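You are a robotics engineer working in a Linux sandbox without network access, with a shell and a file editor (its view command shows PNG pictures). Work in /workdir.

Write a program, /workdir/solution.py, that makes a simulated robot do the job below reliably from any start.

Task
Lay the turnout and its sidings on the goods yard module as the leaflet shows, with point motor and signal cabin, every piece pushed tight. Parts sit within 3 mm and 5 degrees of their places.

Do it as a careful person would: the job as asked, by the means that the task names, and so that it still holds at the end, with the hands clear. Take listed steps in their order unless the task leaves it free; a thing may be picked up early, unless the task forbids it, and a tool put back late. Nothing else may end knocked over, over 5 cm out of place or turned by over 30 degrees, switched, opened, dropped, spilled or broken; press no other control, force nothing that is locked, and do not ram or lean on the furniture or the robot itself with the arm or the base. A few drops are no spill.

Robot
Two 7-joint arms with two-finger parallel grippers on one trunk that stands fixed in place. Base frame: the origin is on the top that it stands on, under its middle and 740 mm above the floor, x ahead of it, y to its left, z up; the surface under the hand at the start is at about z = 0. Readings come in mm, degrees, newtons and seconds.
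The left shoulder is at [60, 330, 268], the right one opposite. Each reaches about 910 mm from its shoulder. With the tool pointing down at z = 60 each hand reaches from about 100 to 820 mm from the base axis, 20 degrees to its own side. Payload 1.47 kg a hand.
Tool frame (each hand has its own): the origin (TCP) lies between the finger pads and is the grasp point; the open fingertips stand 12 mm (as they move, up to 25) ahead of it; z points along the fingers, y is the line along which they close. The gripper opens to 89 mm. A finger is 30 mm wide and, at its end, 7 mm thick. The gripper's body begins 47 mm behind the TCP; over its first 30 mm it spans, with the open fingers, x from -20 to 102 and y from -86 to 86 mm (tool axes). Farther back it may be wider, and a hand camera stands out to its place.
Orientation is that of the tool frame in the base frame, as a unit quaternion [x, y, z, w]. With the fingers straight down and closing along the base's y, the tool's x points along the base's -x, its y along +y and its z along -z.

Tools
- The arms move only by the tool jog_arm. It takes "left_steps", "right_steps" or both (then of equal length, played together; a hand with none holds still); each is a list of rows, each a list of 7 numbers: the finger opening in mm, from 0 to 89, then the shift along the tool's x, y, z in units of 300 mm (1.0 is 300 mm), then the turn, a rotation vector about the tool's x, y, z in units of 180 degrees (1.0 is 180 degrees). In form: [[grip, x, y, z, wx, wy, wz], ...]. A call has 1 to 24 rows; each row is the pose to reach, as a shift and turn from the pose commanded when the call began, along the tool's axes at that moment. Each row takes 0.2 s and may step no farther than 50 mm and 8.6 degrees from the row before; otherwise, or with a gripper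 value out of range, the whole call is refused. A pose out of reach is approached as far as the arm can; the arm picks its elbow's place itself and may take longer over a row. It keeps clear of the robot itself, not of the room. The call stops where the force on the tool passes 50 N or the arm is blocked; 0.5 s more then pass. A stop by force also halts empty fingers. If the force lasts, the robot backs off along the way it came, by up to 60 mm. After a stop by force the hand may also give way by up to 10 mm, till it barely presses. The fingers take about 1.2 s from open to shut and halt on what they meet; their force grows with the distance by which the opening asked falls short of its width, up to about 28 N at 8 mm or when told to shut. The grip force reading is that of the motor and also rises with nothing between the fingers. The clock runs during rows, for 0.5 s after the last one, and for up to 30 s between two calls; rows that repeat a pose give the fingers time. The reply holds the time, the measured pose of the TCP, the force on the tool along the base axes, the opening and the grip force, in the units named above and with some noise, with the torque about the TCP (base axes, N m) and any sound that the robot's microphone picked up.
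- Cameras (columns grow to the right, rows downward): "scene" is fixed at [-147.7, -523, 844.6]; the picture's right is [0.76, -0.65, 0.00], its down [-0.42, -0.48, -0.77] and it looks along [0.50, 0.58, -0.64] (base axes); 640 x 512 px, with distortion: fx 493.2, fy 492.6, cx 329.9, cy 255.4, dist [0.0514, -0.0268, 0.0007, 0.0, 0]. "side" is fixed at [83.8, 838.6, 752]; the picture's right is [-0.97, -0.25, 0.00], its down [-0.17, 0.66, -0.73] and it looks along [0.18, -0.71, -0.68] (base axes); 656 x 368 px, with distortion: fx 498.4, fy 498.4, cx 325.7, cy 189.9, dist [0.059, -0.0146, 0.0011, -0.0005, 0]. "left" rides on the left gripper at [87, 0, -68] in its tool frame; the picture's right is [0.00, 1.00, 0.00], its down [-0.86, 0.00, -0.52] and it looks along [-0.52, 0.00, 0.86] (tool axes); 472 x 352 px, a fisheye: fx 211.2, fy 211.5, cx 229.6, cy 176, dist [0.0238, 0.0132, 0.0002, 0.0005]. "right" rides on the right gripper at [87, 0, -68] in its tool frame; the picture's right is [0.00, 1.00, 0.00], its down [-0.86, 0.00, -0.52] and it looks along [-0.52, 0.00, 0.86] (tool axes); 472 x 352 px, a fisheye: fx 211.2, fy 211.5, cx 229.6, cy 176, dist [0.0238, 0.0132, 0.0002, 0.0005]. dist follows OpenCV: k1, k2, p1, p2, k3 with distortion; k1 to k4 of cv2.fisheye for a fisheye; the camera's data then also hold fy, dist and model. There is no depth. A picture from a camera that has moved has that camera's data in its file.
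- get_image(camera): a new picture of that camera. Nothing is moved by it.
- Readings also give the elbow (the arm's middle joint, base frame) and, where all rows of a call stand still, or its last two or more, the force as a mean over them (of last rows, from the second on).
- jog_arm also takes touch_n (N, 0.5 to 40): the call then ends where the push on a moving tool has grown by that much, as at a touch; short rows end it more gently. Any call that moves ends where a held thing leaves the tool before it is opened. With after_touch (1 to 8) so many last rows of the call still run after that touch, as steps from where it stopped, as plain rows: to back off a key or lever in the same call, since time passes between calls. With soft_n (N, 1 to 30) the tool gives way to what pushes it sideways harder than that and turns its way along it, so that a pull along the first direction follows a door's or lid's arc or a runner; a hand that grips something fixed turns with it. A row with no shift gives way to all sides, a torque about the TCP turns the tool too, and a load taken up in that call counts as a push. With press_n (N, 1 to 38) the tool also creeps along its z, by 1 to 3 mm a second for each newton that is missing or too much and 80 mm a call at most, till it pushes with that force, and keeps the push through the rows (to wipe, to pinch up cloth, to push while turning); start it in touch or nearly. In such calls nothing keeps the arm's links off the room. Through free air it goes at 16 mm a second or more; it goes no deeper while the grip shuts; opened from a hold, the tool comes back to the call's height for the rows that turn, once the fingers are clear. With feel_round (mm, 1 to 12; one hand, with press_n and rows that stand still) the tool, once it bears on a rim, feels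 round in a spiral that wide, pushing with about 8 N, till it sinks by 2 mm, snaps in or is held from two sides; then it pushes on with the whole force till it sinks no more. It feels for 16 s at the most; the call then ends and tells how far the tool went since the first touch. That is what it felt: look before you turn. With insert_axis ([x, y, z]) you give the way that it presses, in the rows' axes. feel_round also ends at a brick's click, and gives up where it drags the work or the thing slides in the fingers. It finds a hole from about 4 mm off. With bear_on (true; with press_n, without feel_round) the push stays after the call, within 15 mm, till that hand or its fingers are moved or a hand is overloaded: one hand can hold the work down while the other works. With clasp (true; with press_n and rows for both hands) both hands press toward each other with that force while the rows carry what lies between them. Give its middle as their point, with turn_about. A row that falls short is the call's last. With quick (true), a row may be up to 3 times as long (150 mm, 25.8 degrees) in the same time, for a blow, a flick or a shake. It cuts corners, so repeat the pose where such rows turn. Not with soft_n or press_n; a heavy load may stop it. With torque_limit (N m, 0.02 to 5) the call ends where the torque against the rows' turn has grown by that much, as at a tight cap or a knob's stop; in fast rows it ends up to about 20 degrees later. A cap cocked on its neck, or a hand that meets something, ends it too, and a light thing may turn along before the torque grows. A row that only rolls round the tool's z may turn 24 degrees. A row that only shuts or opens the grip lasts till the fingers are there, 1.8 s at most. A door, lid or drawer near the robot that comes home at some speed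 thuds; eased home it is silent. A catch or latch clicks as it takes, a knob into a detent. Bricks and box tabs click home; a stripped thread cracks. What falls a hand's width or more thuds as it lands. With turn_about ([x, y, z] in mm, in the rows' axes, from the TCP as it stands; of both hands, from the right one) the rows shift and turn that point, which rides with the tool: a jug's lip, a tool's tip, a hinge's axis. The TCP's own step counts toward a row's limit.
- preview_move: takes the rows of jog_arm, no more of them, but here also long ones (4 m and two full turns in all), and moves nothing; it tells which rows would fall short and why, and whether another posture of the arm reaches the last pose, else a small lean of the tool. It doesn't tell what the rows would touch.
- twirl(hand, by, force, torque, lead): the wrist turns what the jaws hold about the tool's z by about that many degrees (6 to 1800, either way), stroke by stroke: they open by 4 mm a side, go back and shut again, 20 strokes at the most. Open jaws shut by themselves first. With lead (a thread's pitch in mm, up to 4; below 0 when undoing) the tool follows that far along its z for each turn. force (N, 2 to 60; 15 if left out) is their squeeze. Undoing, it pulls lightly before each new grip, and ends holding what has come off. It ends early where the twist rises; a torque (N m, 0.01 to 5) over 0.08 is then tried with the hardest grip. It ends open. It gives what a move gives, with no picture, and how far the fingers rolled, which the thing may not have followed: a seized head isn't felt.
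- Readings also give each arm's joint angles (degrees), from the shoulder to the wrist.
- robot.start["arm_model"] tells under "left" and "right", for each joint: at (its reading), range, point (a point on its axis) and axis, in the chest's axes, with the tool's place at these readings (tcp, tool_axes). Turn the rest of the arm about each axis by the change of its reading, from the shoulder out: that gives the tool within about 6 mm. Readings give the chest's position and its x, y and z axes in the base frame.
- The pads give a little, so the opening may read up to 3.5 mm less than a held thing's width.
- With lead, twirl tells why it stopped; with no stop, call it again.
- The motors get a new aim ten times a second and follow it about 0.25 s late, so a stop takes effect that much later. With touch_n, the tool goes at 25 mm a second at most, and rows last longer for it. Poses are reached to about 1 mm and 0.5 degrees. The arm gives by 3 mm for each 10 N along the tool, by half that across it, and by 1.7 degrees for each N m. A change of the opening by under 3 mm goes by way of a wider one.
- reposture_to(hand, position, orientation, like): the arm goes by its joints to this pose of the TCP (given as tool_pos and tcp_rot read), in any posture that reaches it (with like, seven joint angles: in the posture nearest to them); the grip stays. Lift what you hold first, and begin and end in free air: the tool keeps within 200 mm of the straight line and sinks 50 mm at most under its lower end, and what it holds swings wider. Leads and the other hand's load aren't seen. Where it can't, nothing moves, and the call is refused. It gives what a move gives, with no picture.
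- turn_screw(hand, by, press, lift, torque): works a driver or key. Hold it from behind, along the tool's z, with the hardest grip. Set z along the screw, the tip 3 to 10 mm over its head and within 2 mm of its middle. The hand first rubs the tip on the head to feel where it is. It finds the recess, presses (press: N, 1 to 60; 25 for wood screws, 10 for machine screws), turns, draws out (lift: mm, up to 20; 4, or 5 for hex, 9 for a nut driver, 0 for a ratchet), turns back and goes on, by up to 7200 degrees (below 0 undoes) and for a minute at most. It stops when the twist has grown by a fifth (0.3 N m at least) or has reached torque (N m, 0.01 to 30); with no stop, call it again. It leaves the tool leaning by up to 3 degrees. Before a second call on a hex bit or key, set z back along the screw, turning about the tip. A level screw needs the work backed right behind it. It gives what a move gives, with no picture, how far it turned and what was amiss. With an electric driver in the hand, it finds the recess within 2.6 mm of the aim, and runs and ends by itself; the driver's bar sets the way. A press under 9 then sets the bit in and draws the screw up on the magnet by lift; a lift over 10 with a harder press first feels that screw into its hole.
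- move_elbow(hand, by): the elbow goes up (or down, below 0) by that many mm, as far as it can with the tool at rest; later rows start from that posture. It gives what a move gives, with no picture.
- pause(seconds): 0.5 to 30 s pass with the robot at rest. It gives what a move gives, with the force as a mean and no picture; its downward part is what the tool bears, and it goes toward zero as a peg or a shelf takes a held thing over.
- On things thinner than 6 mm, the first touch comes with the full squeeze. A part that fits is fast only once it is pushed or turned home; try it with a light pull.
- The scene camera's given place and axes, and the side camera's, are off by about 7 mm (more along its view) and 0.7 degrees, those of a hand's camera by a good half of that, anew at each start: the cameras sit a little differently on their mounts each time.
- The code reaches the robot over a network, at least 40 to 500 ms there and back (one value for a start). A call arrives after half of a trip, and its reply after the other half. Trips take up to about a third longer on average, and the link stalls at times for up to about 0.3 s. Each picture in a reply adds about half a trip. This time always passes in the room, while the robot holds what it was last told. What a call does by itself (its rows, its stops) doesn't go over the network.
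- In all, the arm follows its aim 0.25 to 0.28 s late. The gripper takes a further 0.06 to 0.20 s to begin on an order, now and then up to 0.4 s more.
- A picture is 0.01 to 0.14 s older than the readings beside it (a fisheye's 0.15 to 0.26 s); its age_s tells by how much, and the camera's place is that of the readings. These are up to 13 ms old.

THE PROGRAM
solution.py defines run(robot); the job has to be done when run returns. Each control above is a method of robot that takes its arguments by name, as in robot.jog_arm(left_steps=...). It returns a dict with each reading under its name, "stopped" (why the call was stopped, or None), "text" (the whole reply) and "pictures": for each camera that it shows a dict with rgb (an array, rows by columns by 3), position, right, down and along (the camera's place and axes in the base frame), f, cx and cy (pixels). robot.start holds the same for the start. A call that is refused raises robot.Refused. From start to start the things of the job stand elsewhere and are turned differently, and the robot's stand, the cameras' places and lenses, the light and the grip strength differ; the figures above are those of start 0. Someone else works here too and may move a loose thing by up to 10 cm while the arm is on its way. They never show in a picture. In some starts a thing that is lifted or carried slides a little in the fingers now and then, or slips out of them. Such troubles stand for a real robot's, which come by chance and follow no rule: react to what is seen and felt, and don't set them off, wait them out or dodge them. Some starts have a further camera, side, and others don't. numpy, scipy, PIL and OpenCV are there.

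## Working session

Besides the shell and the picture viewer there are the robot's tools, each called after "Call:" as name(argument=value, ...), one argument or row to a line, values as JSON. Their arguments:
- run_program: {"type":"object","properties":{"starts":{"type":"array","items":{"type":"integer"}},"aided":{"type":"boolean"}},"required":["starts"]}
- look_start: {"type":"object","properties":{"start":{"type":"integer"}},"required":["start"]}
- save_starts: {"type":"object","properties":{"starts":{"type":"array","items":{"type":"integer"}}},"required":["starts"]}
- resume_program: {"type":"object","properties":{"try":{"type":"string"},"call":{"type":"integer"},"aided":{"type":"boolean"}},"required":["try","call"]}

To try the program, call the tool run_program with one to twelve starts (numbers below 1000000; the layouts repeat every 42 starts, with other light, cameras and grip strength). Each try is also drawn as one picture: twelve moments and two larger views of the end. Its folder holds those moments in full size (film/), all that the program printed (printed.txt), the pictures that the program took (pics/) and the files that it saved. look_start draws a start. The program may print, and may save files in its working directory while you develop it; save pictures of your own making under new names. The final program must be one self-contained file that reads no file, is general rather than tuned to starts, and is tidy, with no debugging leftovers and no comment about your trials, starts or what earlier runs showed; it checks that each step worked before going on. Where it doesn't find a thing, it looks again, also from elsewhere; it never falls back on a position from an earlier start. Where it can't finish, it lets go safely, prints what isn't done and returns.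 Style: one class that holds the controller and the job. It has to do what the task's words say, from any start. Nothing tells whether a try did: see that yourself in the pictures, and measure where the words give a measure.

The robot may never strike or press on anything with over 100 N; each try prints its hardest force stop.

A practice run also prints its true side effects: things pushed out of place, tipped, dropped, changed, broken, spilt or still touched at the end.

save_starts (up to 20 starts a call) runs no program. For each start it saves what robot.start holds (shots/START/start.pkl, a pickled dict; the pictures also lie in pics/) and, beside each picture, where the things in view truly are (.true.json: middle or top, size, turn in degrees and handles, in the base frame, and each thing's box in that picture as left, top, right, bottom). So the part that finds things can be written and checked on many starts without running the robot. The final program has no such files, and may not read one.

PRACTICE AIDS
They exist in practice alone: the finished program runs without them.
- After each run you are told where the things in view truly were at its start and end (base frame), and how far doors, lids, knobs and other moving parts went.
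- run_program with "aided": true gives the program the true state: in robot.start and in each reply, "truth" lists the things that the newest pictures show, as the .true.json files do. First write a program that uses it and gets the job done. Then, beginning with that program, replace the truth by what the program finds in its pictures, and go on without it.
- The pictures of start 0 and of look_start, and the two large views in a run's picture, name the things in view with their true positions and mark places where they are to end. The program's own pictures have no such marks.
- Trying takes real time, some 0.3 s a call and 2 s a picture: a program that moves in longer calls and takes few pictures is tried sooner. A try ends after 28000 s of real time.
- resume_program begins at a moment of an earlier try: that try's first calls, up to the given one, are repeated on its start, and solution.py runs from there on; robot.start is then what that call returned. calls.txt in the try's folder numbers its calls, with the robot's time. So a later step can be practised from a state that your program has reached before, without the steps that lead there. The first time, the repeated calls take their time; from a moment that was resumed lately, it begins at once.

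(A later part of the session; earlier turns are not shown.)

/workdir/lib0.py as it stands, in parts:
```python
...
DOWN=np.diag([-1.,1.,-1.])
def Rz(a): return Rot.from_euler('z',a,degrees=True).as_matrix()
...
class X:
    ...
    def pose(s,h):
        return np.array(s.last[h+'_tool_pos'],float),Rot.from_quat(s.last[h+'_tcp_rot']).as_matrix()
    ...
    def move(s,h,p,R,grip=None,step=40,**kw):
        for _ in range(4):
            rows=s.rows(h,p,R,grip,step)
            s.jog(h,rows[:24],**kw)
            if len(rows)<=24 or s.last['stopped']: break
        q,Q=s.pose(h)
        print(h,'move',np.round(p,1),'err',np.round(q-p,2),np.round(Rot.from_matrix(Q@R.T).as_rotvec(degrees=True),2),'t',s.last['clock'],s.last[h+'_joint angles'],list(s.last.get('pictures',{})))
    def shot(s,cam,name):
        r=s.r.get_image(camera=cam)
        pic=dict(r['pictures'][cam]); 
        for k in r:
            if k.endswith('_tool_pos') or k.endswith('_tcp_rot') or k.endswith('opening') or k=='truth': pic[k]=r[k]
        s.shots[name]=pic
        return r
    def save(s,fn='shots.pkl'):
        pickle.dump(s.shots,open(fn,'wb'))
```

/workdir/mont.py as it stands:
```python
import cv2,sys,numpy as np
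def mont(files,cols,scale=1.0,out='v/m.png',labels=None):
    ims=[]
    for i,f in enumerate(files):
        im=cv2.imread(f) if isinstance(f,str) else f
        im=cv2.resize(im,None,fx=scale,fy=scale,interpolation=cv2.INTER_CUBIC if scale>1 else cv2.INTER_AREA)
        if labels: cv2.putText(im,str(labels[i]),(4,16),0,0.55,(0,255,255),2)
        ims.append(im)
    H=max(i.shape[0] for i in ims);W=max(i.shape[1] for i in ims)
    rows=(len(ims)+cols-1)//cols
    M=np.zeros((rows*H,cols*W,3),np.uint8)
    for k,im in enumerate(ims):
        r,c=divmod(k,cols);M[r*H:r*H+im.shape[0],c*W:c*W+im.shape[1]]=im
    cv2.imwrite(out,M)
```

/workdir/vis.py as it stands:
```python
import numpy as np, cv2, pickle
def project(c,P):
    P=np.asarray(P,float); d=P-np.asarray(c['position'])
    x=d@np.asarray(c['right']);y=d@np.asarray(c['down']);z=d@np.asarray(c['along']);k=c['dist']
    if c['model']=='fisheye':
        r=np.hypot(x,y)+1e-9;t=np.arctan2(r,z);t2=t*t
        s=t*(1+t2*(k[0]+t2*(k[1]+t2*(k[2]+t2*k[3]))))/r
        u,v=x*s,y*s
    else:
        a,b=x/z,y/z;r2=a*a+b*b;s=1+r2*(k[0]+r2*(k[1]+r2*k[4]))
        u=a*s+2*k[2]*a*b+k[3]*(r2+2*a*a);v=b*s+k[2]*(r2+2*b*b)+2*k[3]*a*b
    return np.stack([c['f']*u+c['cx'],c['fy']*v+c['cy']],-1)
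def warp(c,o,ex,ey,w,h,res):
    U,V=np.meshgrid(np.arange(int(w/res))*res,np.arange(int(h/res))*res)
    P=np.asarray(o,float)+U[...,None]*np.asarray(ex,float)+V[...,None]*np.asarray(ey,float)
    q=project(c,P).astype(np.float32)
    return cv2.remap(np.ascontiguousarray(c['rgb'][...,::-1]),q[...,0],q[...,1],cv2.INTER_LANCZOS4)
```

View /workdir/v/m.png

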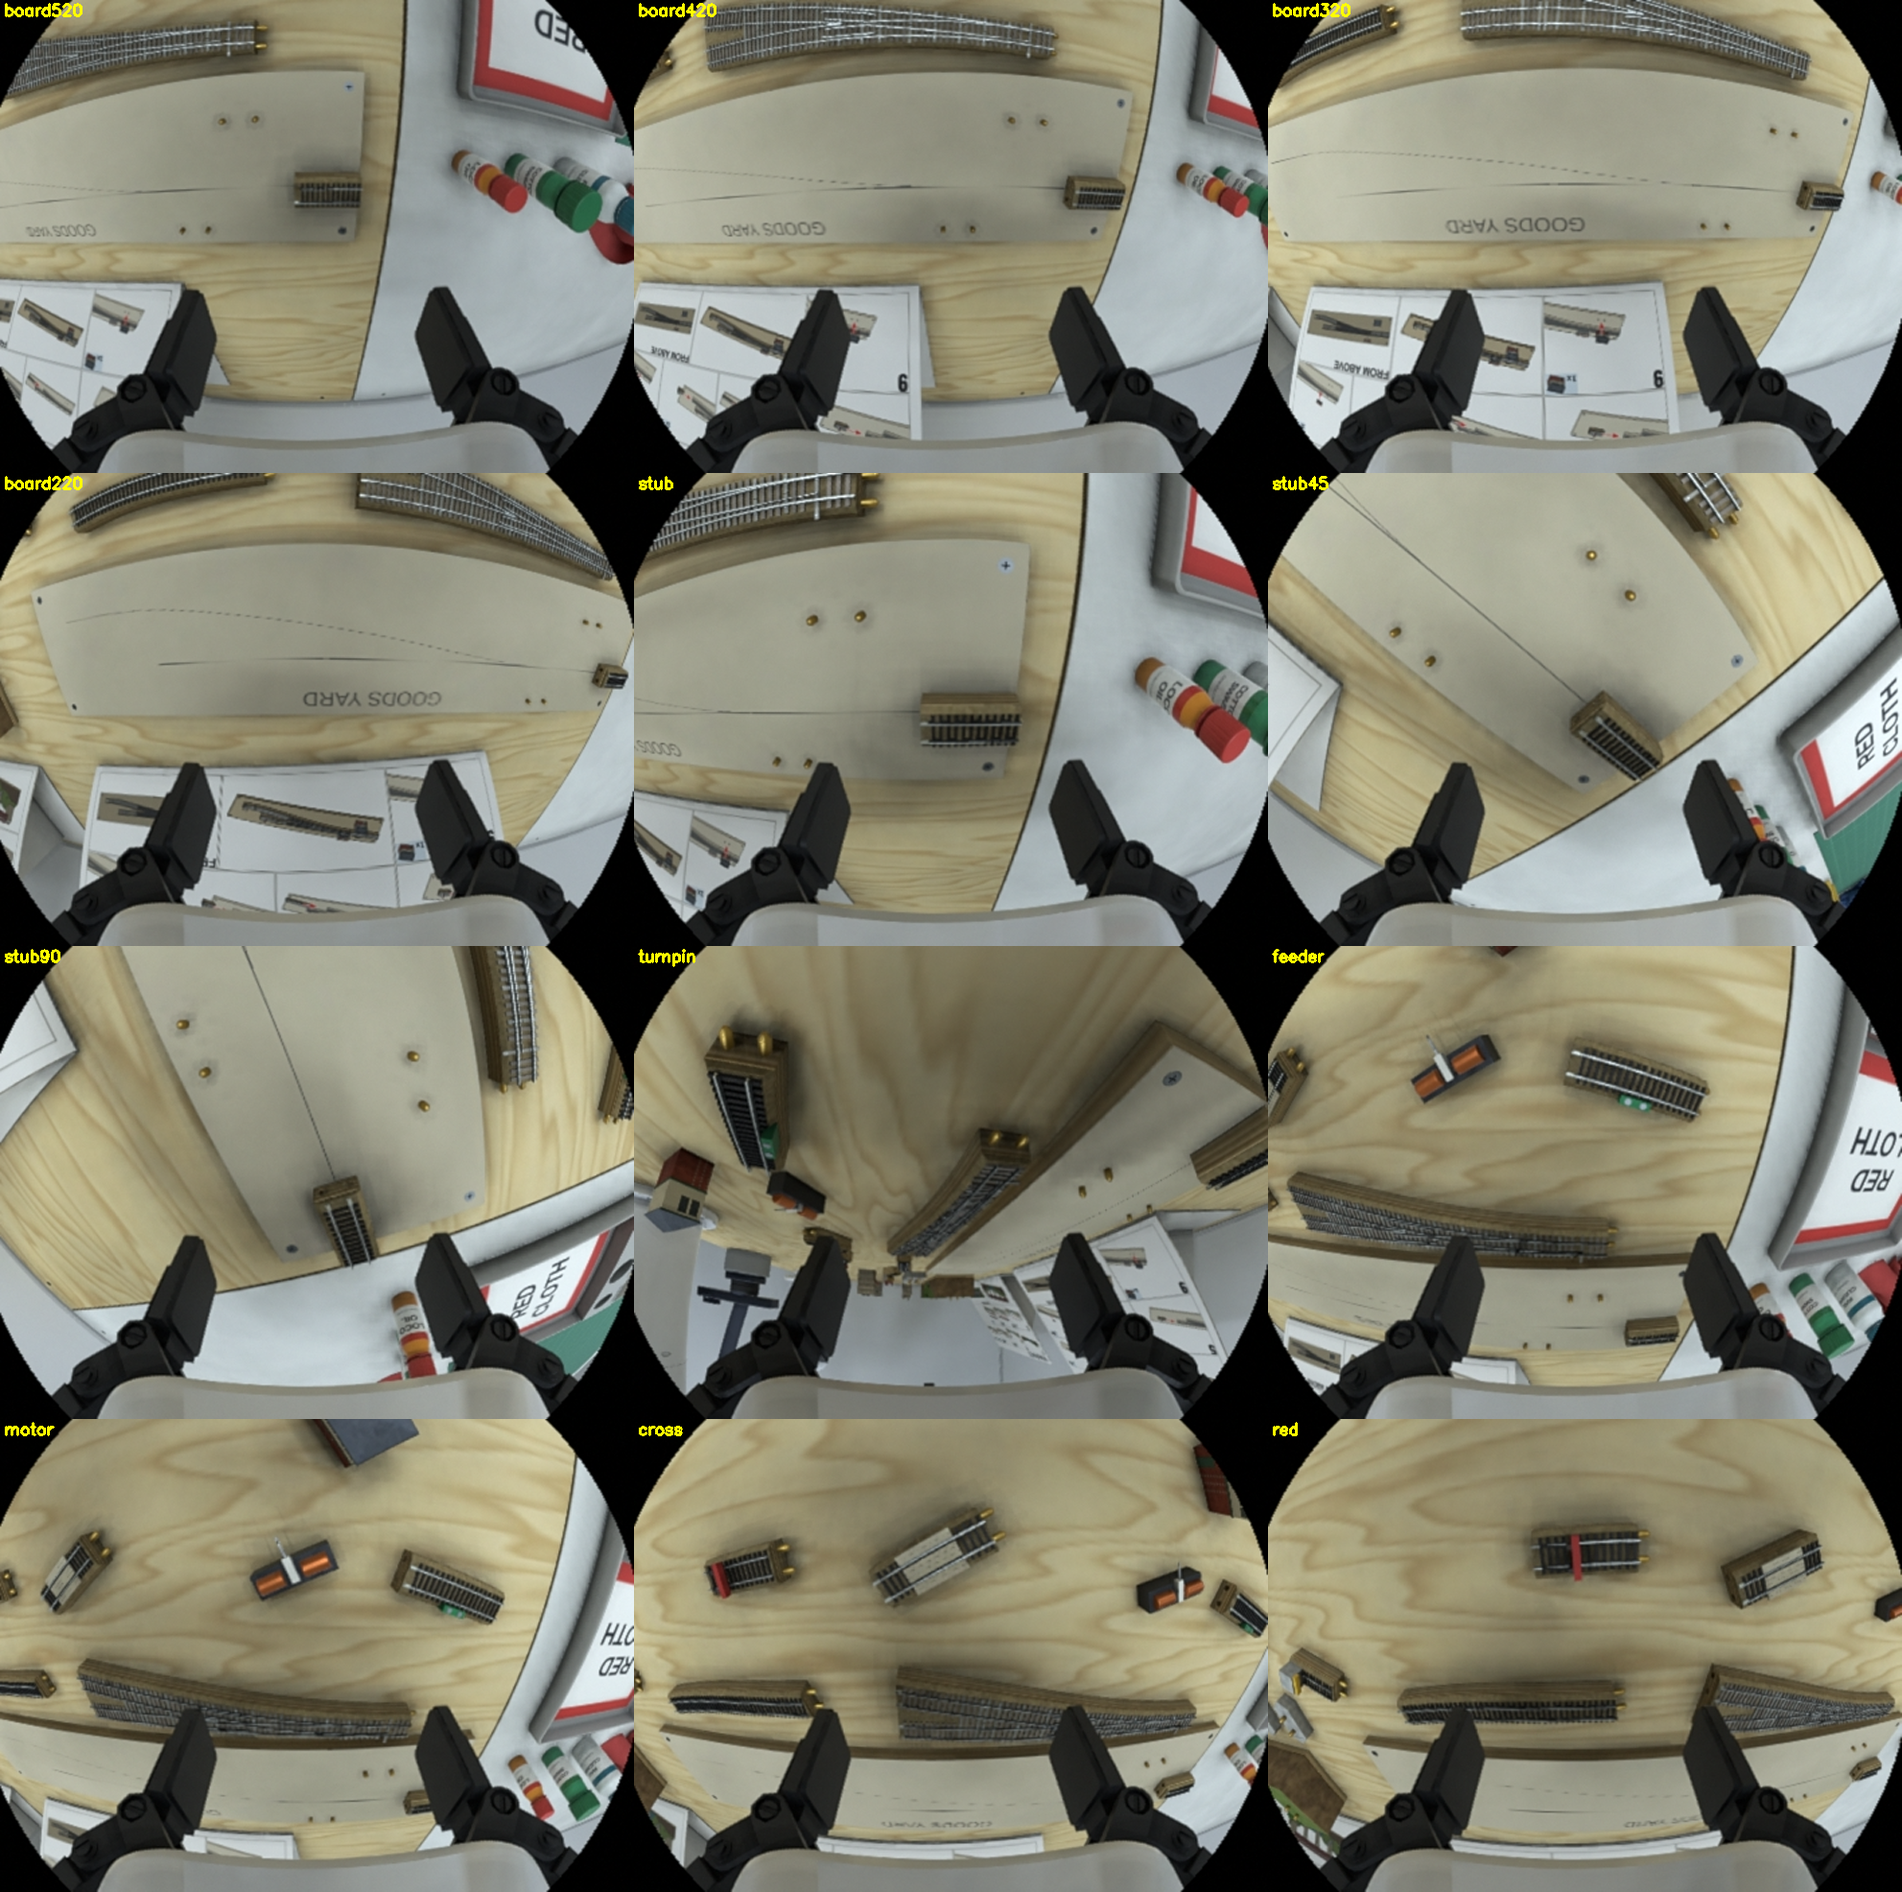

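```bash
cd /workdir; cat > kin.py <<'E'
import numpy as np
from scipy.spatial.transform import Rotation as Rot
class Kin:
    def __init__(s,start,h):
        m=start['arm_model'][h]; C=np.array(start['chest axes']).T; c=np.array(start['chest position'])
        s.at=np.array(m['at']); s.rng=np.array(m['range']); s.pt=np.array(m['point'])@C.T+c; s.ax=np.array(m['axis'])@C.T
        s.ax/=np.linalg.norm(s.ax,axis=1)[:,None]
        s.tcp=C@np.array(m['tcp'])+c; s.R=Rot.from_matrix(C@np.array(m['tool_axes']).T).as_matrix()
    def fk(s,q):
        Rs=Rot.from_rotvec(s.ax*np.radians(np.asarray(q)-s.at)[:,None]).as_matrix()
        R=np.eye(3);t=np.zeros(3);P=[];A=[]
        for i in range(7):
            P.append(R@s.pt[i]+t);A.append(R@s.ax[i])
            t=t+R@(s.pt[i]-Rs[i]@s.pt[i]);R=R@Rs[i]
        return R@s.tcp+t,R@s.R,np.array(P),np.array(A)
E
python3 - <<'E'
from kin import *; import pickle
np.set_printoptions(precision=2,suppress=True,linewidth=150)
s=pickle.load(open('shots/1/start.pkl','rb'))
for h in('left','right'):
    k=Kin(s,h); p,R,P,A=k.fk(np.zeros(7)); print(h,p,R,P,A,sep='\n')
k=Kin(s,'left')
for q,t in (([-81.3, -93.5, 71.7, 103.7, 89.2, 108.5, 175.3],[470.5,-13.3,130.1]),([-31.9, -41.6, 54.9, 169.7, 46.7, 48.1, 159.3],[299.6,279,71.4]),([-74.3, -95.5, 72.9, 112.9, 88.6, 107.9, 173.3],[436.5,2.7,115.7])):
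    p,R,P,A=k.fk(q);print(p-t,P[[2,3,4,6]])
E
cat > exp3.py <<'E'
def run(robot):
    x=X(robot)
    def prev(h,p,R):
        p0,R0=x.pose(h)
        d=R0.T@(np.array(p,float)-p0); w=Rot.from_matrix(R0.T@R).as_rotvec(degrees=True)
        r=robot.preview_move(**{h+'_steps':[[40.,*map(float,d/300),*map(float,w/180)]]})
        print(h,p,'->',{k:v for k,v in r.items() if k not in('truth',)})
    x.move('left',[350,500,200],Rz(-90)@DOWN)
    for p in ([300,330,15],[250,330,15],[200,330,15],[170,330,15],[176,435,15],[130,460,15],[150,250,15],[450,0,15],[450,-150,15],[450,-300,15],[130,19,15],[87,102,15]):
        prev('left',p,Rz(-90)@DOWN)
    for p in ([157,371,15],[176,435,15],[150,250,15],[450,300,15],[450,200,15],[130,19,15],[87,102,15],[120,-36,15]):
        prev('right',p,Rz(-90)@DOWN)
        prev('right',p,Rz(90)@DOWN)
    def rep(h,p,R,like=None):
        try:
            kw={} if like is None else {'like':like}
            x.last=robot.reposture_to(hand=h,position=p,orientation=list(Rot.from_matrix(R).as_quat()),**kw); print(x.last['text'])
        except robot.Refused as e: print('refused',e)
    rep('left',[450,400,150],Rz(-90)@DOWN,[0,0,0,140,0,50,90])
    rep('left',[450,400,150],Rz(-90)@DOWN,[10,0,0,140,0,50,90])
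    rep('left',[450,390,150],Rz(-90)@DOWN,[10,0,0,140,0,50,90])
    rep('left',[176,435,100],Rz(-90)@DOWN)
    rep('left',[200,330,100],Rz(-90)@DOWN)
    rep('right',[300,0,150],Rz(-90)@DOWN,[50,0,0,140,0,50,-90])
    for c in ('scene','side','right'): x.shot(c,c)
    x.save()
E
cat lib0.py exp3.py > solution.py
```

```text
left
[ -41.09  329.88 1150.44]
[[-1.  0. -0.]
 [-0. -1. -0.]
 [-0. -0.  1.]]
[[  59.97  329.92  268.1 ]
 [  59.97  329.92  268.1 ]
 [  59.95  329.89  561.13]
 [ 112.45  329.97  561.12]
 [  34.87  329.93  903.65]
 [  34.87  329.93  903.65]
 [ -41.07  329.89 1000.64]]
[[ 0.  0. -1.]
 [-0.  1.  0.]
 [ 0.  0. -1.]
 [-0.  1.  0.]
 [ 0. -0. -1.]
 [-0.  1.  0.]
 [ 0.  0. -1.]]
right
[ -40.74 -330.2  1150.39]
[[-1.  0. -0.]
 [-0. -1. -0.]
 [-0. -0.  1.]]
[[  60.23 -330.08  268.1 ]
 [  60.23 -330.08  268.1 ]
 [  60.22 -330.13  561.14]
 [ 112.75 -330.08  561.13]
 [  35.24 -330.13  903.6 ]
 [  35.24 -330.13  903.6 ]
 [ -40.73 -330.17 1000.59]]
[[ 0.  0.  1.]
 [-0.  1.  0.]
 [-0.  0.  1.]
 [-0.  1.  0.]
 [-0. -0.  1.]
 [-0.  1.  0.]
 [-0. -0.  1.]]
[0.1  0.01 0.38] [[ 15.88  40.78 250.19]
 [ 65.    32.28 266.7 ]
 [394.42 -18.98 377.14]
 [470.3  -13.07 280.28]]
[ 0.08 -0.16  0.03] [[-105.15  227.01  487.21]
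 [ -63.25  202.54  507.28]
 [ 228.57  251.78  318.18]
 [ 299.69  278.56  221.23]]
[0.15 0.15 0.05] [[-18.81  49.08 239.99]
 [ 29.1   34.11 255.42]
 [361.23  -5.29 362.57]
 [436.65   3.2  265.55]]
```

Call:
run_program(
  starts=[1],
  aided=true,
)

```text
start 1: the program ran to its end; ended at 23 s after 38 calls; force stops 0; side effects: none; picture: runs/006_start1/film.png
truly, at the start (base frame, mm): feeder track section middle [259.0, 499.0, 10.0], turned -16.0 degrees; turnout section middle [335.0, 371.0, 9.0], turned -3.0 degrees; level crossing section middle [239.0, 275.0, 9.0], turned 29.0 degrees; red buffer stop middle [238.0, 174.0, 13.0], turned 4.0 degrees; curved track section middle [330.0, 123.0, 9.0], turned 11.0 degrees; concrete buffer stop middle [312.0, -29.0, 14.0], turned -29.0 degrees; point motor middle [244.0, 407.0, 9.0], turned -67.0 degrees; signal cabin middle [176.0, 435.0, 23.0], turned 32.0 degrees; pier footing middle [365.0, -112.0, 11.0], turned -91.0 degrees; grey cleaning caddy middle [187.0, 715.0, 12.0], turned -90.0 degrees; stone abutment middle [250.0, -114.0, 31.0], turned 94.0 degrees; pier footing middle [365.0, -174.0, 11.0], turned -91.0 degrees; goods yard leaflet middle [659.0, 191.0, 133.0], turned -87.0 degrees; girder span middle [297.0, -165.0, 8.0], turned -92.0 degrees; pier footing middle [365.0, -236.0, 11.0], turned -93.0 degrees
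truly, at the end (base frame, mm): feeder track section middle [259.0, 499.0, 10.0], turned -16.0 degrees; turnout section middle [335.0, 371.0, 9.0], turned -3.0 degrees; level crossing section middle [239.0, 275.0, 9.0], turned 29.0 degrees; red buffer stop middle [238.0, 174.0, 13.0], turned 4.0 degrees; curved track section middle [330.0, 123.0, 9.0], turned 11.0 degrees; concrete buffer stop middle [312.0, -29.0, 14.0], turned -29.0 degrees; point motor middle [244.0, 407.0, 9.0], turned -67.0 degrees; signal cabin middle [176.0, 435.0, 23.0], turned 32.0 degrees; stone abutment middle [250.0, -114.0, 31.0], turned 94.0 degrees; pier footing middle [365.0, -112.0, 11.0], turned -91.0 degrees; girder span middle [297.0, -165.0, 8.0], turned -92.0 degrees; pier footing middle [365.0, -174.0, 11.0], turned -91.0 degrees; pier footing middle [365.0, -236.0, 11.0], turned -93.0 degrees; grey cleaning caddy middle [187.0, 715.0, 12.0], turned -90.0 degrees; girder span middle [297.0, -293.0, 8.0], turned -92.0 degrees; oil bottle middle [437.0, 636.0, 36.0], turned -90.0 degrees
: [70.8, 336.5, 569.1]
right_tool_pos: [389.2, 42.2, 325.4]
right_tcp_rot: [0.0, 1.0, 0.0, 0.0]
right_wrist_force: [-0.1, 0.3, 0.0]
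right_torque: [-0.01, -0.01, -0.02]
right_opening: 89.0
right_grasp_force: 0.1
right_joint angles: [43.8, 3.5, 4.9, 96.8, -0.3, 79.7, -131.3]
right_elbow: [108.9, -276.8, 557.2]
chest position: [0.1, -0.1, 268.1]
chest axes: [[1.0, 0.0, 0.0], [0.0, 1.0, 0.0], [0.0, 0.0, 1.0]]
clock: 15.7
left_tool_pos: [450.1, 390.1, 149.8]
left_tcp_rot: [0.707, 0.707, 0.0, 0.0]
left_wrist_force: [0.6, -0.2, -0.2]
left_torque: [0.0, -0.01, -0.01]
left_opening: 88.9
left_grasp_force: 0.1
left_joint angles: [0.6, -8.2, -9.3, 139.6, -1.7, 48.5, 82.6]
left_elbow: [69.1, 338.8, 563.9]
right_tool_pos: [389.2, 42.3, 325.4]
right_tcp_rot: [0.0, 1.0, 0.0, 0.0]
right_wrist_force: [-0.5, -0.2, -0.2]
right_torque: [0.02, 0.0, 0.0]
right_opening: 89.0
right_grasp_force: 0.1
right_joint angles: [43.8, 3.5, 4.9, 96.8, -0.3, 79.7, -131.3]
right_elbow: [108.9, -276.8, 557.2]
chest position: [0.1, -0.1, 268.1]
chest axes: [[1.0, 0.0, 0.0], [0.0, 1.0, 0.0], [0.0, 0.0, 1.0]]
clock: 18.4
left_tool_pos: [176.1, 434.7, 100.1]
left_tcp_rot: [0.705, 0.709, 0.0, 0.0]
left_wrist_force: [-0.2, -0.2, 0.3]
left_torque: [0.02, -0.03, 0.03]
left_opening: 88.9
left_grasp_force: 0.0
left_joint angles: [-4.4, -92.4, -51.6, 181.0, -51.6, 91.7, 86.7]
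left_elbow: [-235.2, 348.4, 286.1]
right_tool_pos: [389.1, 42.2, 325.5]
right_tcp_rot: [0.0, 1.0, 0.0, 0.0]
right_wrist_force: [-0.5, -0.2, -0.9]
right_torque: [0.06, 0.02, -0.01]
right_opening: 89.0
right_grasp_force: 0.1
right_joint angles: [43.8, 3.5, 4.9, 96.8, -0.3, 79.7, -131.3]
right_elbow: [107.1, -278.3, 556.9]
chest position: [0.1, -0.1, 268.1]
chest axes: [[1.0, 0.0, 0.0], [0.0, 1.0, 0.0], [0.0, 0.0, 1.0]]
refused it found no way there; nothing moved
clock: 21.5
left_tool_pos: [176.1, 434.6, 100.0]
left_tcp_rot: [0.705, 0.709, 0.0, 0.0]
left_wrist_force: [0.0, -0.7, 0.2]
left_torque: [0.03, 0.0, 0.0]
left_opening: 88.9
left_grasp_force: 0.1
left_joint angles: [-4.4, -92.3, -51.6, 181.0, -51.5, 91.6, 86.7]
left_elbow: [-235.2, 351.0, 292.0]
right_tool_pos: [300.1, -0.0, 150.1]
right_tcp_rot: [0.707, 0.707, 0.0, 0.001]
right_wrist_force: [0.8, -0.4, -0.7]
right_torque: [0.02, 0.01, 0.03]
right_opening: 89.0
right_grasp_force: 0.1
right_joint angles: [13.1, -7.4, 40.4, 136.9, 6.2, 48.9, -40.8]
right_elbow: [52.0, -295.9, 562.5]
chest position: [0.1, -0.1, 268.1]
chest axes: [[1.0, 0.0, 0.0], [0.0, 1.0, 0.0], [0.0, 0.0, 1.0]]
```

```bash
cd /workdir; head -32 runs/006_start1/printed.txt | cut -c1-700; grep -E "clock|left_joint|left_tool_pos" runs/006_start1/printed.txt; tail -12 runs/006_start1/calls.txt; python3 - <<'E'
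from vis import *; from mont import mont
S=pickle.load(open('runs/006_start1/shots.pkl','rb'))
ks=['scene','side','right']
mont([np.ascontiguousarray(S[k]['rgb'][...,::-1]) for k in ks],2,1.4,'v/m.png',ks)
E
```

```text
left move [350 500 200] err [ 0.9 -0.5 -0.6] [-0.08  0.08 -0.16] t 3.2 [-50.5, -25.6, 18.8, 145.1, 9.3, 59.7, 51.7] []
left [300, 330, 15] -> {'stopped': None, 'text': 'every row is in reach', 'every row is in reach': '', 'pictures': {}}
left [250, 330, 15] -> {'stopped': None, 'text': 'every row is in reach', 'every row is in reach': '', 'pictures': {}}
left [200, 330, 15] -> {'stopped': None, 'text': 'left hand would fall short: row 1 (row 1: joint 4 at its end (1 is at the shoulder); short by 57.0 mm and 0.0 degrees; no clear posture reaches the last pose from here; it does with the tool turned by [0.0, 30.0, 0.0] degrees about the base axes)', 'left hand would fall short': 'row 1 (row 1: joint 4 at its end (1 is at the shoulder); short by 57.0 mm and 0.0 degrees; no clear posture reaches the last pose from here; it does with the tool turned by [0.0, 30.0, 0.0] degrees about the base axes)', 'pictures': {}}
left [170, 330, 15] -> {'stopped': None, 'text': 'left hand would fall short: row 1 (row 1: joint 4 at its end (1 is at the shoulder); short by 84.0 mm and 0.0 degrees; no clear posture reaches the last pose from here)', 'left hand would fall short': 'row 1 (row 1: joint 4 at its end (1 is at the shoulder); short by 84.0 mm and 0.0 degrees; no clear posture reaches the last pose from here)', 'pictures': {}}
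left [176, 435, 15] -> {'stopped': None, 'text': "left hand would fall short: row 1 (row 1: the arm would meet the robot's body; short by 42.0 mm and 0.0 degrees; another posture of the arm reaches the last pose)", 'left hand would fall short': "row 1 (row 1: the arm would meet the robot's body; short by 42.0 mm and 0.0 degrees; another posture of the arm reaches the last pose)", 'pictures': {}}
left [130, 460, 15] -> {'stopped': None, 'text': 'left hand would fall short: row 1 (row 1: joint 2, 4 at its end (1 is at the shoulder); short by 47.0 mm and 0.0 degrees; another posture of the arm reaches the last pose)', 'left hand would fall short': 'row 1 (row 1: joint 2, 4 at its end (1 is at the shoulder); short by 47.0 mm and 0.0 degrees; another posture of the arm reaches the last pose)', 'pictures': {}}
left [150, 250, 15] -> {'stopped': None, 'text': "left hand would fall short: row 1 (row 1: the arm would meet the robot's body; short by 130.0 mm and 0.0 degrees; no clear posture reaches the last pose from here; it does with the tool turned by [15.0, 0.0, 0.0] degrees about the base axes)", 'left hand would fall short': "row 1 (row 1: the arm would meet the robot's body; short by 130.0 mm and 0.0 degrees; no clear posture reaches the last pose from here; it does with the tool turned by [15.0, 0.0, 0.0] degrees about the base axes)", 'pictures': {}}
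left [450, 0, 15] -> {'stopped': None, 'text': 'left hand would fall short: row 1 (row 1: the arm would meet the other arm; short by 141.0 mm and 0.0 degrees; another posture of the arm reaches the last pose)', 'left hand would fall short': 'row 1 (row 1: the arm would meet the other arm; short by 141.0 mm and 0.0 degrees; another posture of the arm reaches the last pose)', 'pictures': {}}
left [450, -150, 15] -> {'stopped': None, 'text': 'left hand would fall short: row 1 (row 1: the arm would meet the other arm; short by 324.0 mm and 0.0 degrees; another posture of the arm reaches the last pose)', 'left hand would fall short': 'row 1 (row 1: the arm would meet the other arm; short by 324.0 mm and 0.0 degrees; another posture of the arm reaches the last pose)', 'pictures': {}}
left [450, -300, 15] -> {'stopped': None, 'text': 'left hand would fall short: row 1 (row 1: the arm would meet the other arm; short by 484.0 mm and 0.0 degrees; no clear posture reaches the last pose from here; it does with the tool turned by [-21.0, -21.0, 0.0] degrees about the base axes)', 'left hand would fall short': 'row 1 (row 1: the arm would meet the other arm; short by 484.0 mm and 0.0 degrees; no clear posture reaches the last pose from here; it does with the tool turned by [-21.0, -21.0, 0.0] degrees about the base axes)', 'pictures': {}}
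left [130, 19, 15] -> {'stopped': None, 'text': 'every row is in reach', 'every row is in reach': '', 'pictures': {}}
left [87, 102, 15] -> {'stopped': None, 'text': 'left hand would fall short: row 1 (row 1: joint 2, 4 at its end (1 is at the shoulder); short by 196.0 mm and 0.0 degrees; another posture of the arm reaches the last pose)', 'left hand would fall short': 'row 1 (row 1: joint 2, 4 at its end (1 is at the shoulder); short by 196.0 mm and 0.0 degrees; another posture of the arm reaches the last pose)', 'pictures': {}}
right [157, 371, 15] -> {'stopped': None, 'text': 'right hand would fall short: row 1 (row 1: the arm would meet the other arm; short by 153.0 mm and 28.0 degrees; no clear posture reaches the last pose from here)', 'right hand would fall short': 'row 1 (row 1: the arm would meet the other arm; short by 153.0 mm and 28.0 degrees; no clear posture reaches the last pose from here)', 'pictures': {}}
right [157, 371, 15] -> {'stopped': None, 'text': 'right hand would fall short: row 1 (row 1: the arm would meet the other arm; short by 142.0 mm and 25.0 degrees; no clear posture reaches the last pose from here)', 'right hand would fall short': 'row 1 (row 1: the arm would meet the other arm; short by 142.0 mm and 25.0 degrees; no clear posture reaches the last pose from here)', 'pictures': {}}
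right [176, 435, 15] -> {'stopped': None, 'text': 'right hand would fall short: row 1 (row 1: the arm would meet the other arm; short by 124.0 mm and 20.0 degrees; no clear posture reaches the last pose from here)', 'right hand would fall short': 'row 1 (row 1: the arm would meet the other arm; short by 124.0 mm and 20.0 degrees; no clear posture reaches the last pose from here)', 'pictures': {}}
right [176, 435, 15] -> {'stopped': None, 'text': 'right hand would fall short: row 1 (row 1: the arm would meet the other arm; short by 111.0 mm and 18.0 degrees; no clear posture reaches the last pose from here)', 'right hand would fall short': 'row 1 (row 1: the arm would meet the other arm; short by 111.0 mm and 18.0 degrees; no clear posture reaches the last pose from here)', 'pictures': {}}
right [150, 250, 15] -> {'stopped': None, 'text': 'right hand would fall short: row 1 (row 1: the arm would meet the other arm; short by 83.0 mm and 17.0 degrees; no clear posture reaches the last pose from here; it does with the tool turned by [0.0, 15.0, 0.0] degrees about the base axes)', 'right hand would fall short': 'row 1 (row 1: the arm would meet the other arm; short by 83.0 mm and 17.0 degrees; no clear posture reaches the last pose from here; it does with the tool turned by [0.0, 15.0, 0.0] degrees about the base axes)', 'pictures': {}}
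right [150, 250, 15] -> {'stopped': None, 'text': 'right hand would fall short: row 1 (row 1: the arm would meet the other arm; short by 83.0 mm and 17.0 degrees; no clear posture reaches the last pose from here; it does with the tool turned by [0.0, 15.0, 0.0] degrees about the base axes)', 'right hand would fall short': 'row 1 (row 1: the arm would meet the other arm; short by 83.0 mm and 17.0 degrees; no clear posture reaches the last pose from here; it does with the tool turned by [0.0, 15.0, 0.0] degrees about the base axes)', 'pictures': {}}
right [450, 300, 15] -> {'stopped': None, 'text': 'right hand would fall short: row 1 (row 1: the arm is stretched; short by 25.0 mm and 5.0 degrees; no clear posture reaches the last pose from here; it does with the tool turned by [30.0, 0.0, 0.0] degrees about the base axes)', 'right hand would fall short': 'row 1 (row 1: the arm is stretched; short by 25.0 mm and 5.0 degrees; no clear posture reaches the last pose from here; it does with the tool turned by [30.0, 0.0, 0.0] degrees about the base axes)', 'pictures': {}}
right [450, 300, 15] -> {'stopped': None, 'text': 'right hand would fall short: row 1 (row 1: joint 7 at its end (1 is at the shoulder); short by 69.0 mm and 15.0 degrees; no clear posture reaches the last pose from here; it does with the tool turned by [30.0, 0.0, 0.0] degrees about the base axes)', 'right hand would fall short': 'row 1 (row 1: joint 7 at its end (1 is at the shoulder); short by 69.0 mm and 15.0 degrees; no clear posture reaches the last pose from here; it does with the tool turned by [30.0, 0.0, 0.0] degrees about the base axes)', 'pictures': {}}
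right [450, 200, 15] -> {'stopped': None, 'text': 'every row is in reach', 'every row is in reach': '', 'pictures': {}}
right [450, 200, 15] -> {'stopped': None, 'text': 'right hand would fall short: row 1 (row 1: joint 7 at its end (1 is at the shoulder); short by 33.0 mm and 9.0 degrees; another posture of the arm reaches the last pose)', 'right hand would fall short': 'row 1 (row 1: joint 7 at its end (1 is at the shoulder); short by 33.0 mm and 9.0 degrees; another posture of the arm reaches the last pose)', 'pictures': {}}
right [130, 19, 15] -> {'stopped': None, 'text': 'every row is in reach', 'every row is in reach': '', 'pictures': {}}
right [130, 19, 15] -> {'stopped': None, 'text': 'every row is in reach', 'every row is in reach': '', 'pictures': {}}
right [87, 102, 15] -> {'stopped': None, 'text': 'every row is in reach', 'every row is in reach': '', 'pictures': {}}
right [87, 102, 15] -> {'stopped': None, 'text': 'every row is in reach', 'every row is in reach': '', 'pictures': {}}
right [120, -36, 15] -> {'stopped': None, 'text': 'every row is in reach', 'every row is in reach': '', 'pictures': {}}
right [120, -36, 15] -> {'stopped': None, 'text': 'every row is in reach', 'every row is in reach': '', 'pictures': {}}
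clock: 13.6
left_tool_pos: [450.0, 399.8, 149.5]
left_tcp_rot: [0.707, 0.707, 0.0, 0.0]
clock: 13.6
left_tool_pos: [450.0, 399.8, 149.5]
left_joint angles: [-5.6, -7.8, -4.4, 139.3, -0.8, 48.5, 80.5]
clock: 14.7
left_tool_pos: [449.7, 400.1, 149.8]
left_joint angles: [-5.8, -7.9, -4.4, 139.4, -0.7, 48.5, 80.4]
clock: 15.7
left_tool_pos: [450.1, 390.1, 149.8]
left_joint angles: [0.6, -8.2, -9.3, 139.6, -1.7, 48.5, 82.6]
clock: 18.4
left_tool_pos: [176.1, 434.7, 100.1]
left_joint angles: [-4.4, -92.4, -51.6, 181.0, -51.6, 91.7, 86.7]
clock: 21.5
left_tool_pos: [176.1, 434.6, 100.0]
left_joint angles: [-4.4, -92.3, -51.6, 181.0, -51.5, 91.6, 86.7]
26 10.8 s preview_move
27 11.1 s preview_move
28 11.4 s preview_move
29 11.7 s preview_move
30 13.6 s reposture_to
31 14.7 s reposture_to
32 15.7 s reposture_to
33 18.4 s reposture_to
34 21.5 s reposture_to
35 21.8 s get_image
36 22.3 s get_image
37 22.8 s get_image
```

View /workdir/v/m.png

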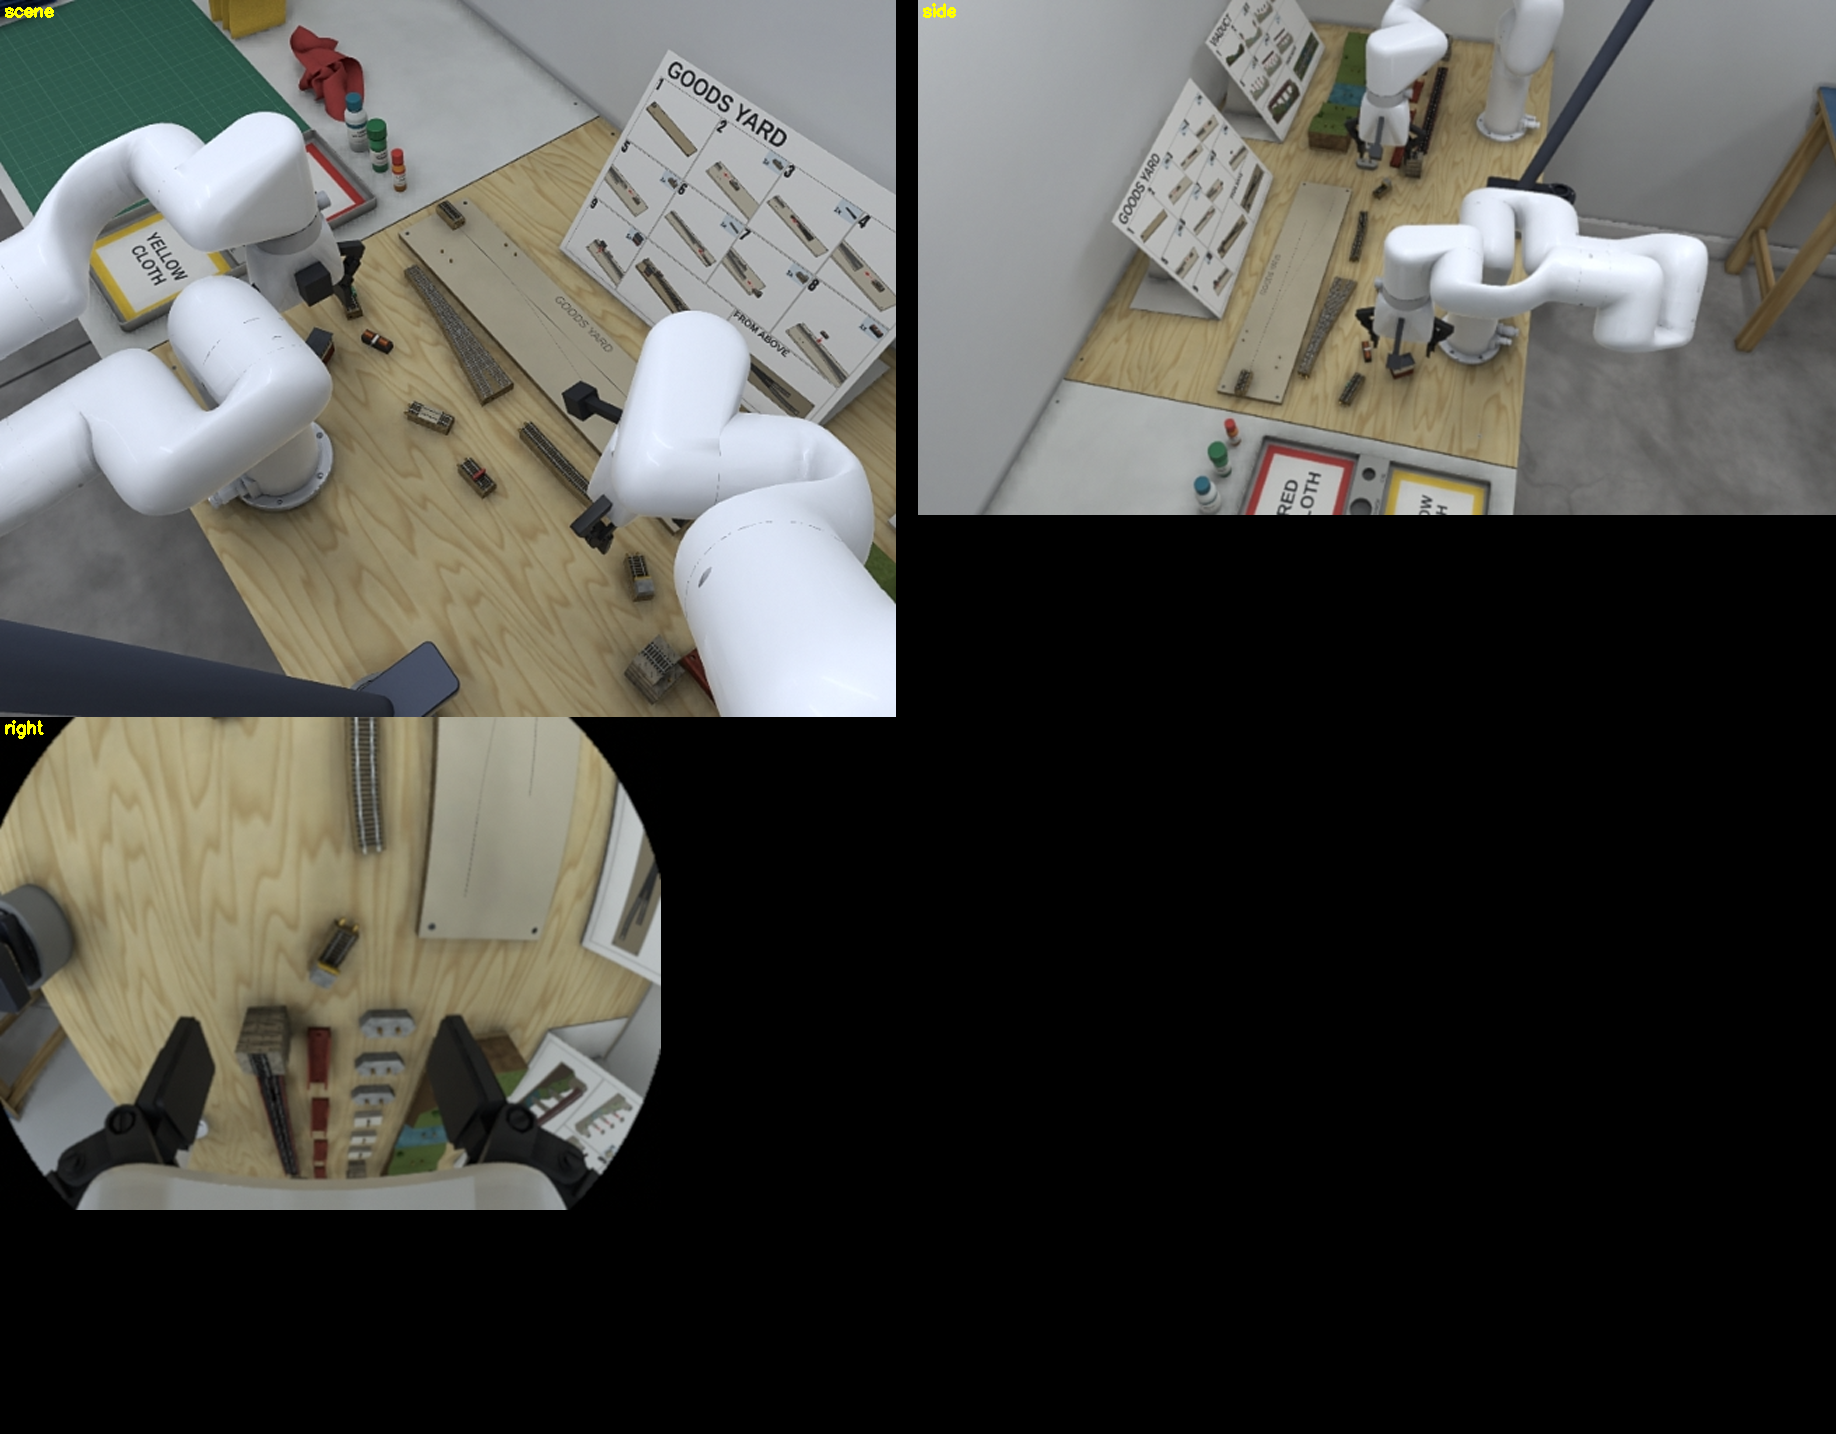

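```bash
cd /workdir; python3 - <<'E'
import json,pickle,collections,numpy as np
from mont import mont
sz=collections.defaultdict(set)
for i in range(30):
    s=pickle.load(open(f'shots/{i}/start.pkl','rb'))
    t={}
    for c in s['pictures']:
        for x in json.load(open(f'shots/{i}/pics/000_{c}.true.json'))['things']:
            if 'size' in x: sz[x['name']].add((tuple(x['size']),tuple(x.get('foot_top_z',()))))
            t.setdefault(x['name'],x)
    p=s['pictures']['left']
    print(i,p['f'],p['cx'],p['cy'],p['dist'],*[ (k[:7],t[k]['centre'][:2]) for k in ('oil bottle','goods yard leaflet','stone abutment') if k in t], t.get('goods yard leaflet',{}).get('yaw'))
for k,v in sz.items(): print(k,v)
mont([f'shots/{i}/pics/000_left.png' for i in range(30)],5,0.82,'v/m.png',list(range(30)))
E
```

```text
0 211.2 229.6 176.0 [0.0238 0.0132 0.0002 0.0005] ('oil bot', [437.0, 536.0]) None
1 211.2 229.6 176.0 [0.0238 0.0132 0.0002 0.0005] ('goods y', [659.0, 191.0]) ('stone a', [250.0, -114.0]) -87.0
2 211.2 229.6 176.0 [0.0238 0.0132 0.0002 0.0005] ('oil bot', [387.0, 486.0]) ('goods y', [603.0, 188.0]) -94.0
3 211.2 229.6 176.0 [0.0238 0.0132 0.0002 0.0005] ('goods y', [647.0, 355.0]) ('stone a', [250.0, -14.0]) -86.0
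4 211.2 229.6 176.0 [0.0238 0.0132 0.0002 0.0005] ('goods y', [629.0, 202.0]) ('stone a', [250.0, -114.0]) -93.0
5 211.2 229.6 176.0 [0.0238 0.0132 0.0002 0.0005] ('stone a', [250.0, 86.0]) None
6 211.2 229.6 176.0 [0.0238 0.0132 0.0002 0.0005] ('stone a', [250.0, -14.0]) None
7 211.2 229.6 176.0 [0.0238 0.0132 0.0002 0.0005] ('oil bot', [437.0, 486.0]) ('goods y', [650.0, 67.0]) -98.0
8 211.2 229.6 176.0 [0.0238 0.0132 0.0002 0.0005] ('stone a', [250.0, 86.0]) None
9 211.2 229.6 176.0 [0.0238 0.0132 0.0002 0.0005] ('oil bot', [437.0, 636.0]) ('goods y', [614.0, 209.0]) ('stone a', [250.0, -114.0]) -92.0
10 211.2 229.6 176.0 [0.0238 0.0132 0.0002 0.0005] ('oil bot', [387.0, 486.0]) ('goods y', [564.0, 181.0]) -88.0
11 211.2 229.6 176.0 [0.0238 0.0132 0.0002 0.0005] ('oil bot', [437.0, 536.0]) ('goods y', [610.0, 79.0]) ('stone a', [250.0, -214.0]) -93.0
12 211.2 229.6 176.0 [0.0238 0.0132 0.0002 0.0005] ('oil bot', [437.0, 536.0]) ('goods y', [659.0, 184.0]) ('stone a', [250.0, -214.0]) -89.0
13 211.2 229.6 176.0 [0.0238 0.0132 0.0002 0.0005] ('goods y', [668.0, 330.0]) ('stone a', [250.0, -14.0]) -92.0
14 211.2 229.6 176.0 [0.0238 0.0132 0.0002 0.0005] ('oil bot', [437.0, 486.0]) ('goods y', [623.0, 192.0]) ('stone a', [250.0, -264.0]) -89.0
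15 211.2 229.6 176.0 [0.0238 0.0132 0.0002 0.0005] ('stone a', [250.0, -14.0]) None
16 211.2 229.6 176.0 [0.0238 0.0132 0.0002 0.0005] ('stone a', [250.0, 86.0]) None
17 211.2 229.6 176.0 [0.0238 0.0132 0.0002 0.0005] ('stone a', [250.0, 86.0]) None
18 211.2 229.6 176.0 [0.0238 0.0132 0.0002 0.0005] ('oil bot', [437.0, 536.0]) ('goods y', [653.0, 203.0]) ('stone a', [250.0, -214.0]) -95.0
19 211.2 229.6 176.0 [0.0238 0.0132 0.0002 0.0005] ('stone a', [250.0, 86.0]) None
20 211.2 229.6 176.0 [0.0238 0.0132 0.0002 0.0005] ('stone a', [250.0, -14.0]) None
21 211.2 229.6 176.0 [0.0238 0.0132 0.0002 0.0005] ('stone a', [250.0, -14.0]) None
22 211.2 229.6 176.0 [0.0238 0.0132 0.0002 0.0005] ('oil bot', [387.0, 486.0]) ('goods y', [577.0, 110.0]) -89.0
23 211.2 229.6 176.0 [0.0238 0.0132 0.0002 0.0005] ('oil bot', [437.0, 536.0]) ('goods y', [642.0, 64.0]) ('stone a', [250.0, -214.0]) -83.0
24 211.2 229.6 176.0 [0.0238 0.0132 0.0002 0.0005] ('oil bot', [437.0, 586.0]) ('goods y', [662.0, 264.0]) ('stone a', [250.0, -164.0]) -90.0
25 211.2 229.6 176.0 [0.0238 0.0132 0.0002 0.0005] ('oil bot', [437.0, 586.0]) ('goods y', [636.0, 144.0]) ('stone a', [250.0, -164.0]) -90.0
26 211.2 229.6 176.0 [0.0238 0.0132 0.0002 0.0005] ('oil bot', [437.0, 636.0]) ('goods y', [649.0, 211.0]) ('stone a', [250.0, -114.0]) -97.0
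27 211.2 229.6 176.0 [0.0238 0.0132 0.0002 0.0005] ('oil bot', [437.0, 636.0]) ('goods y', [639.0, 229.0]) ('stone a', [250.0, -114.0]) -83.0
28 211.2 229.6 176.0 [0.0238 0.0132 0.0002 0.0005] ('stone a', [250.0, 86.0]) None
29 211.2 229.6 176.0 [0.0238 0.0132 0.0002 0.0005] ('oil bot', [437.0, 536.0]) ('goods y', [645.0, 186.0]) ('stone a', [250.0, -214.0]) -93.0
feeder track section {((22.0, 20.0, 71.0), (0.0, 20.0))}
turnout section {((49.0, 18.0, 245.0), (0.0, 18.0))}
level crossing section {((22.0, 18.0, 63.0), (0.0, 18.0))}
red buffer stop {((22.0, 26.0, 53.0), (0.0, 27.0))}
curved track section {((39.0, 18.0, 147.0), (0.0, 18.0))}
concrete buffer stop {((22.0, 28.0, 53.0), (0.0, 28.0))}
point motor {((42.0, 27.0, 18.0), (0.0, 18.0))}
signal cabin {((44.0, 28.0, 45.0), (0.0, 45.0))}
oil bottle {((20.0, 20.0, 72.0), (0.0, 72.0))}
viaduct leaflet {((420.0, 193.0, 265.0), (0.0, 265.0))}
swab tube {((30.0, 30.0, 85.0), (0.0, 85.0))}
rail cleaner bottle {((34.0, 34.0, 95.0), (0.0, 95.0))}
pier footing {((26.0, 56.0, 22.0), (0.0, 22.0))}
pier cap {((24.0, 38.0, 17.0), (0.0, 17.0))}
grey cleaning caddy {((190.0, 404.0, 24.0), (0.0, 24.0))}
stone abutment {((40.0, 38.0, 62.0), (0.0, 62.0))}
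goods yard leaflet {((420.0, 193.0, 265.0), (0.0, 265.0))}
girder span {((89.0, 23.0, 16.0), (0.0, 16.0))}
track deck {((360.0, 29.0, 17.0), (0.0, 17.0))}
```

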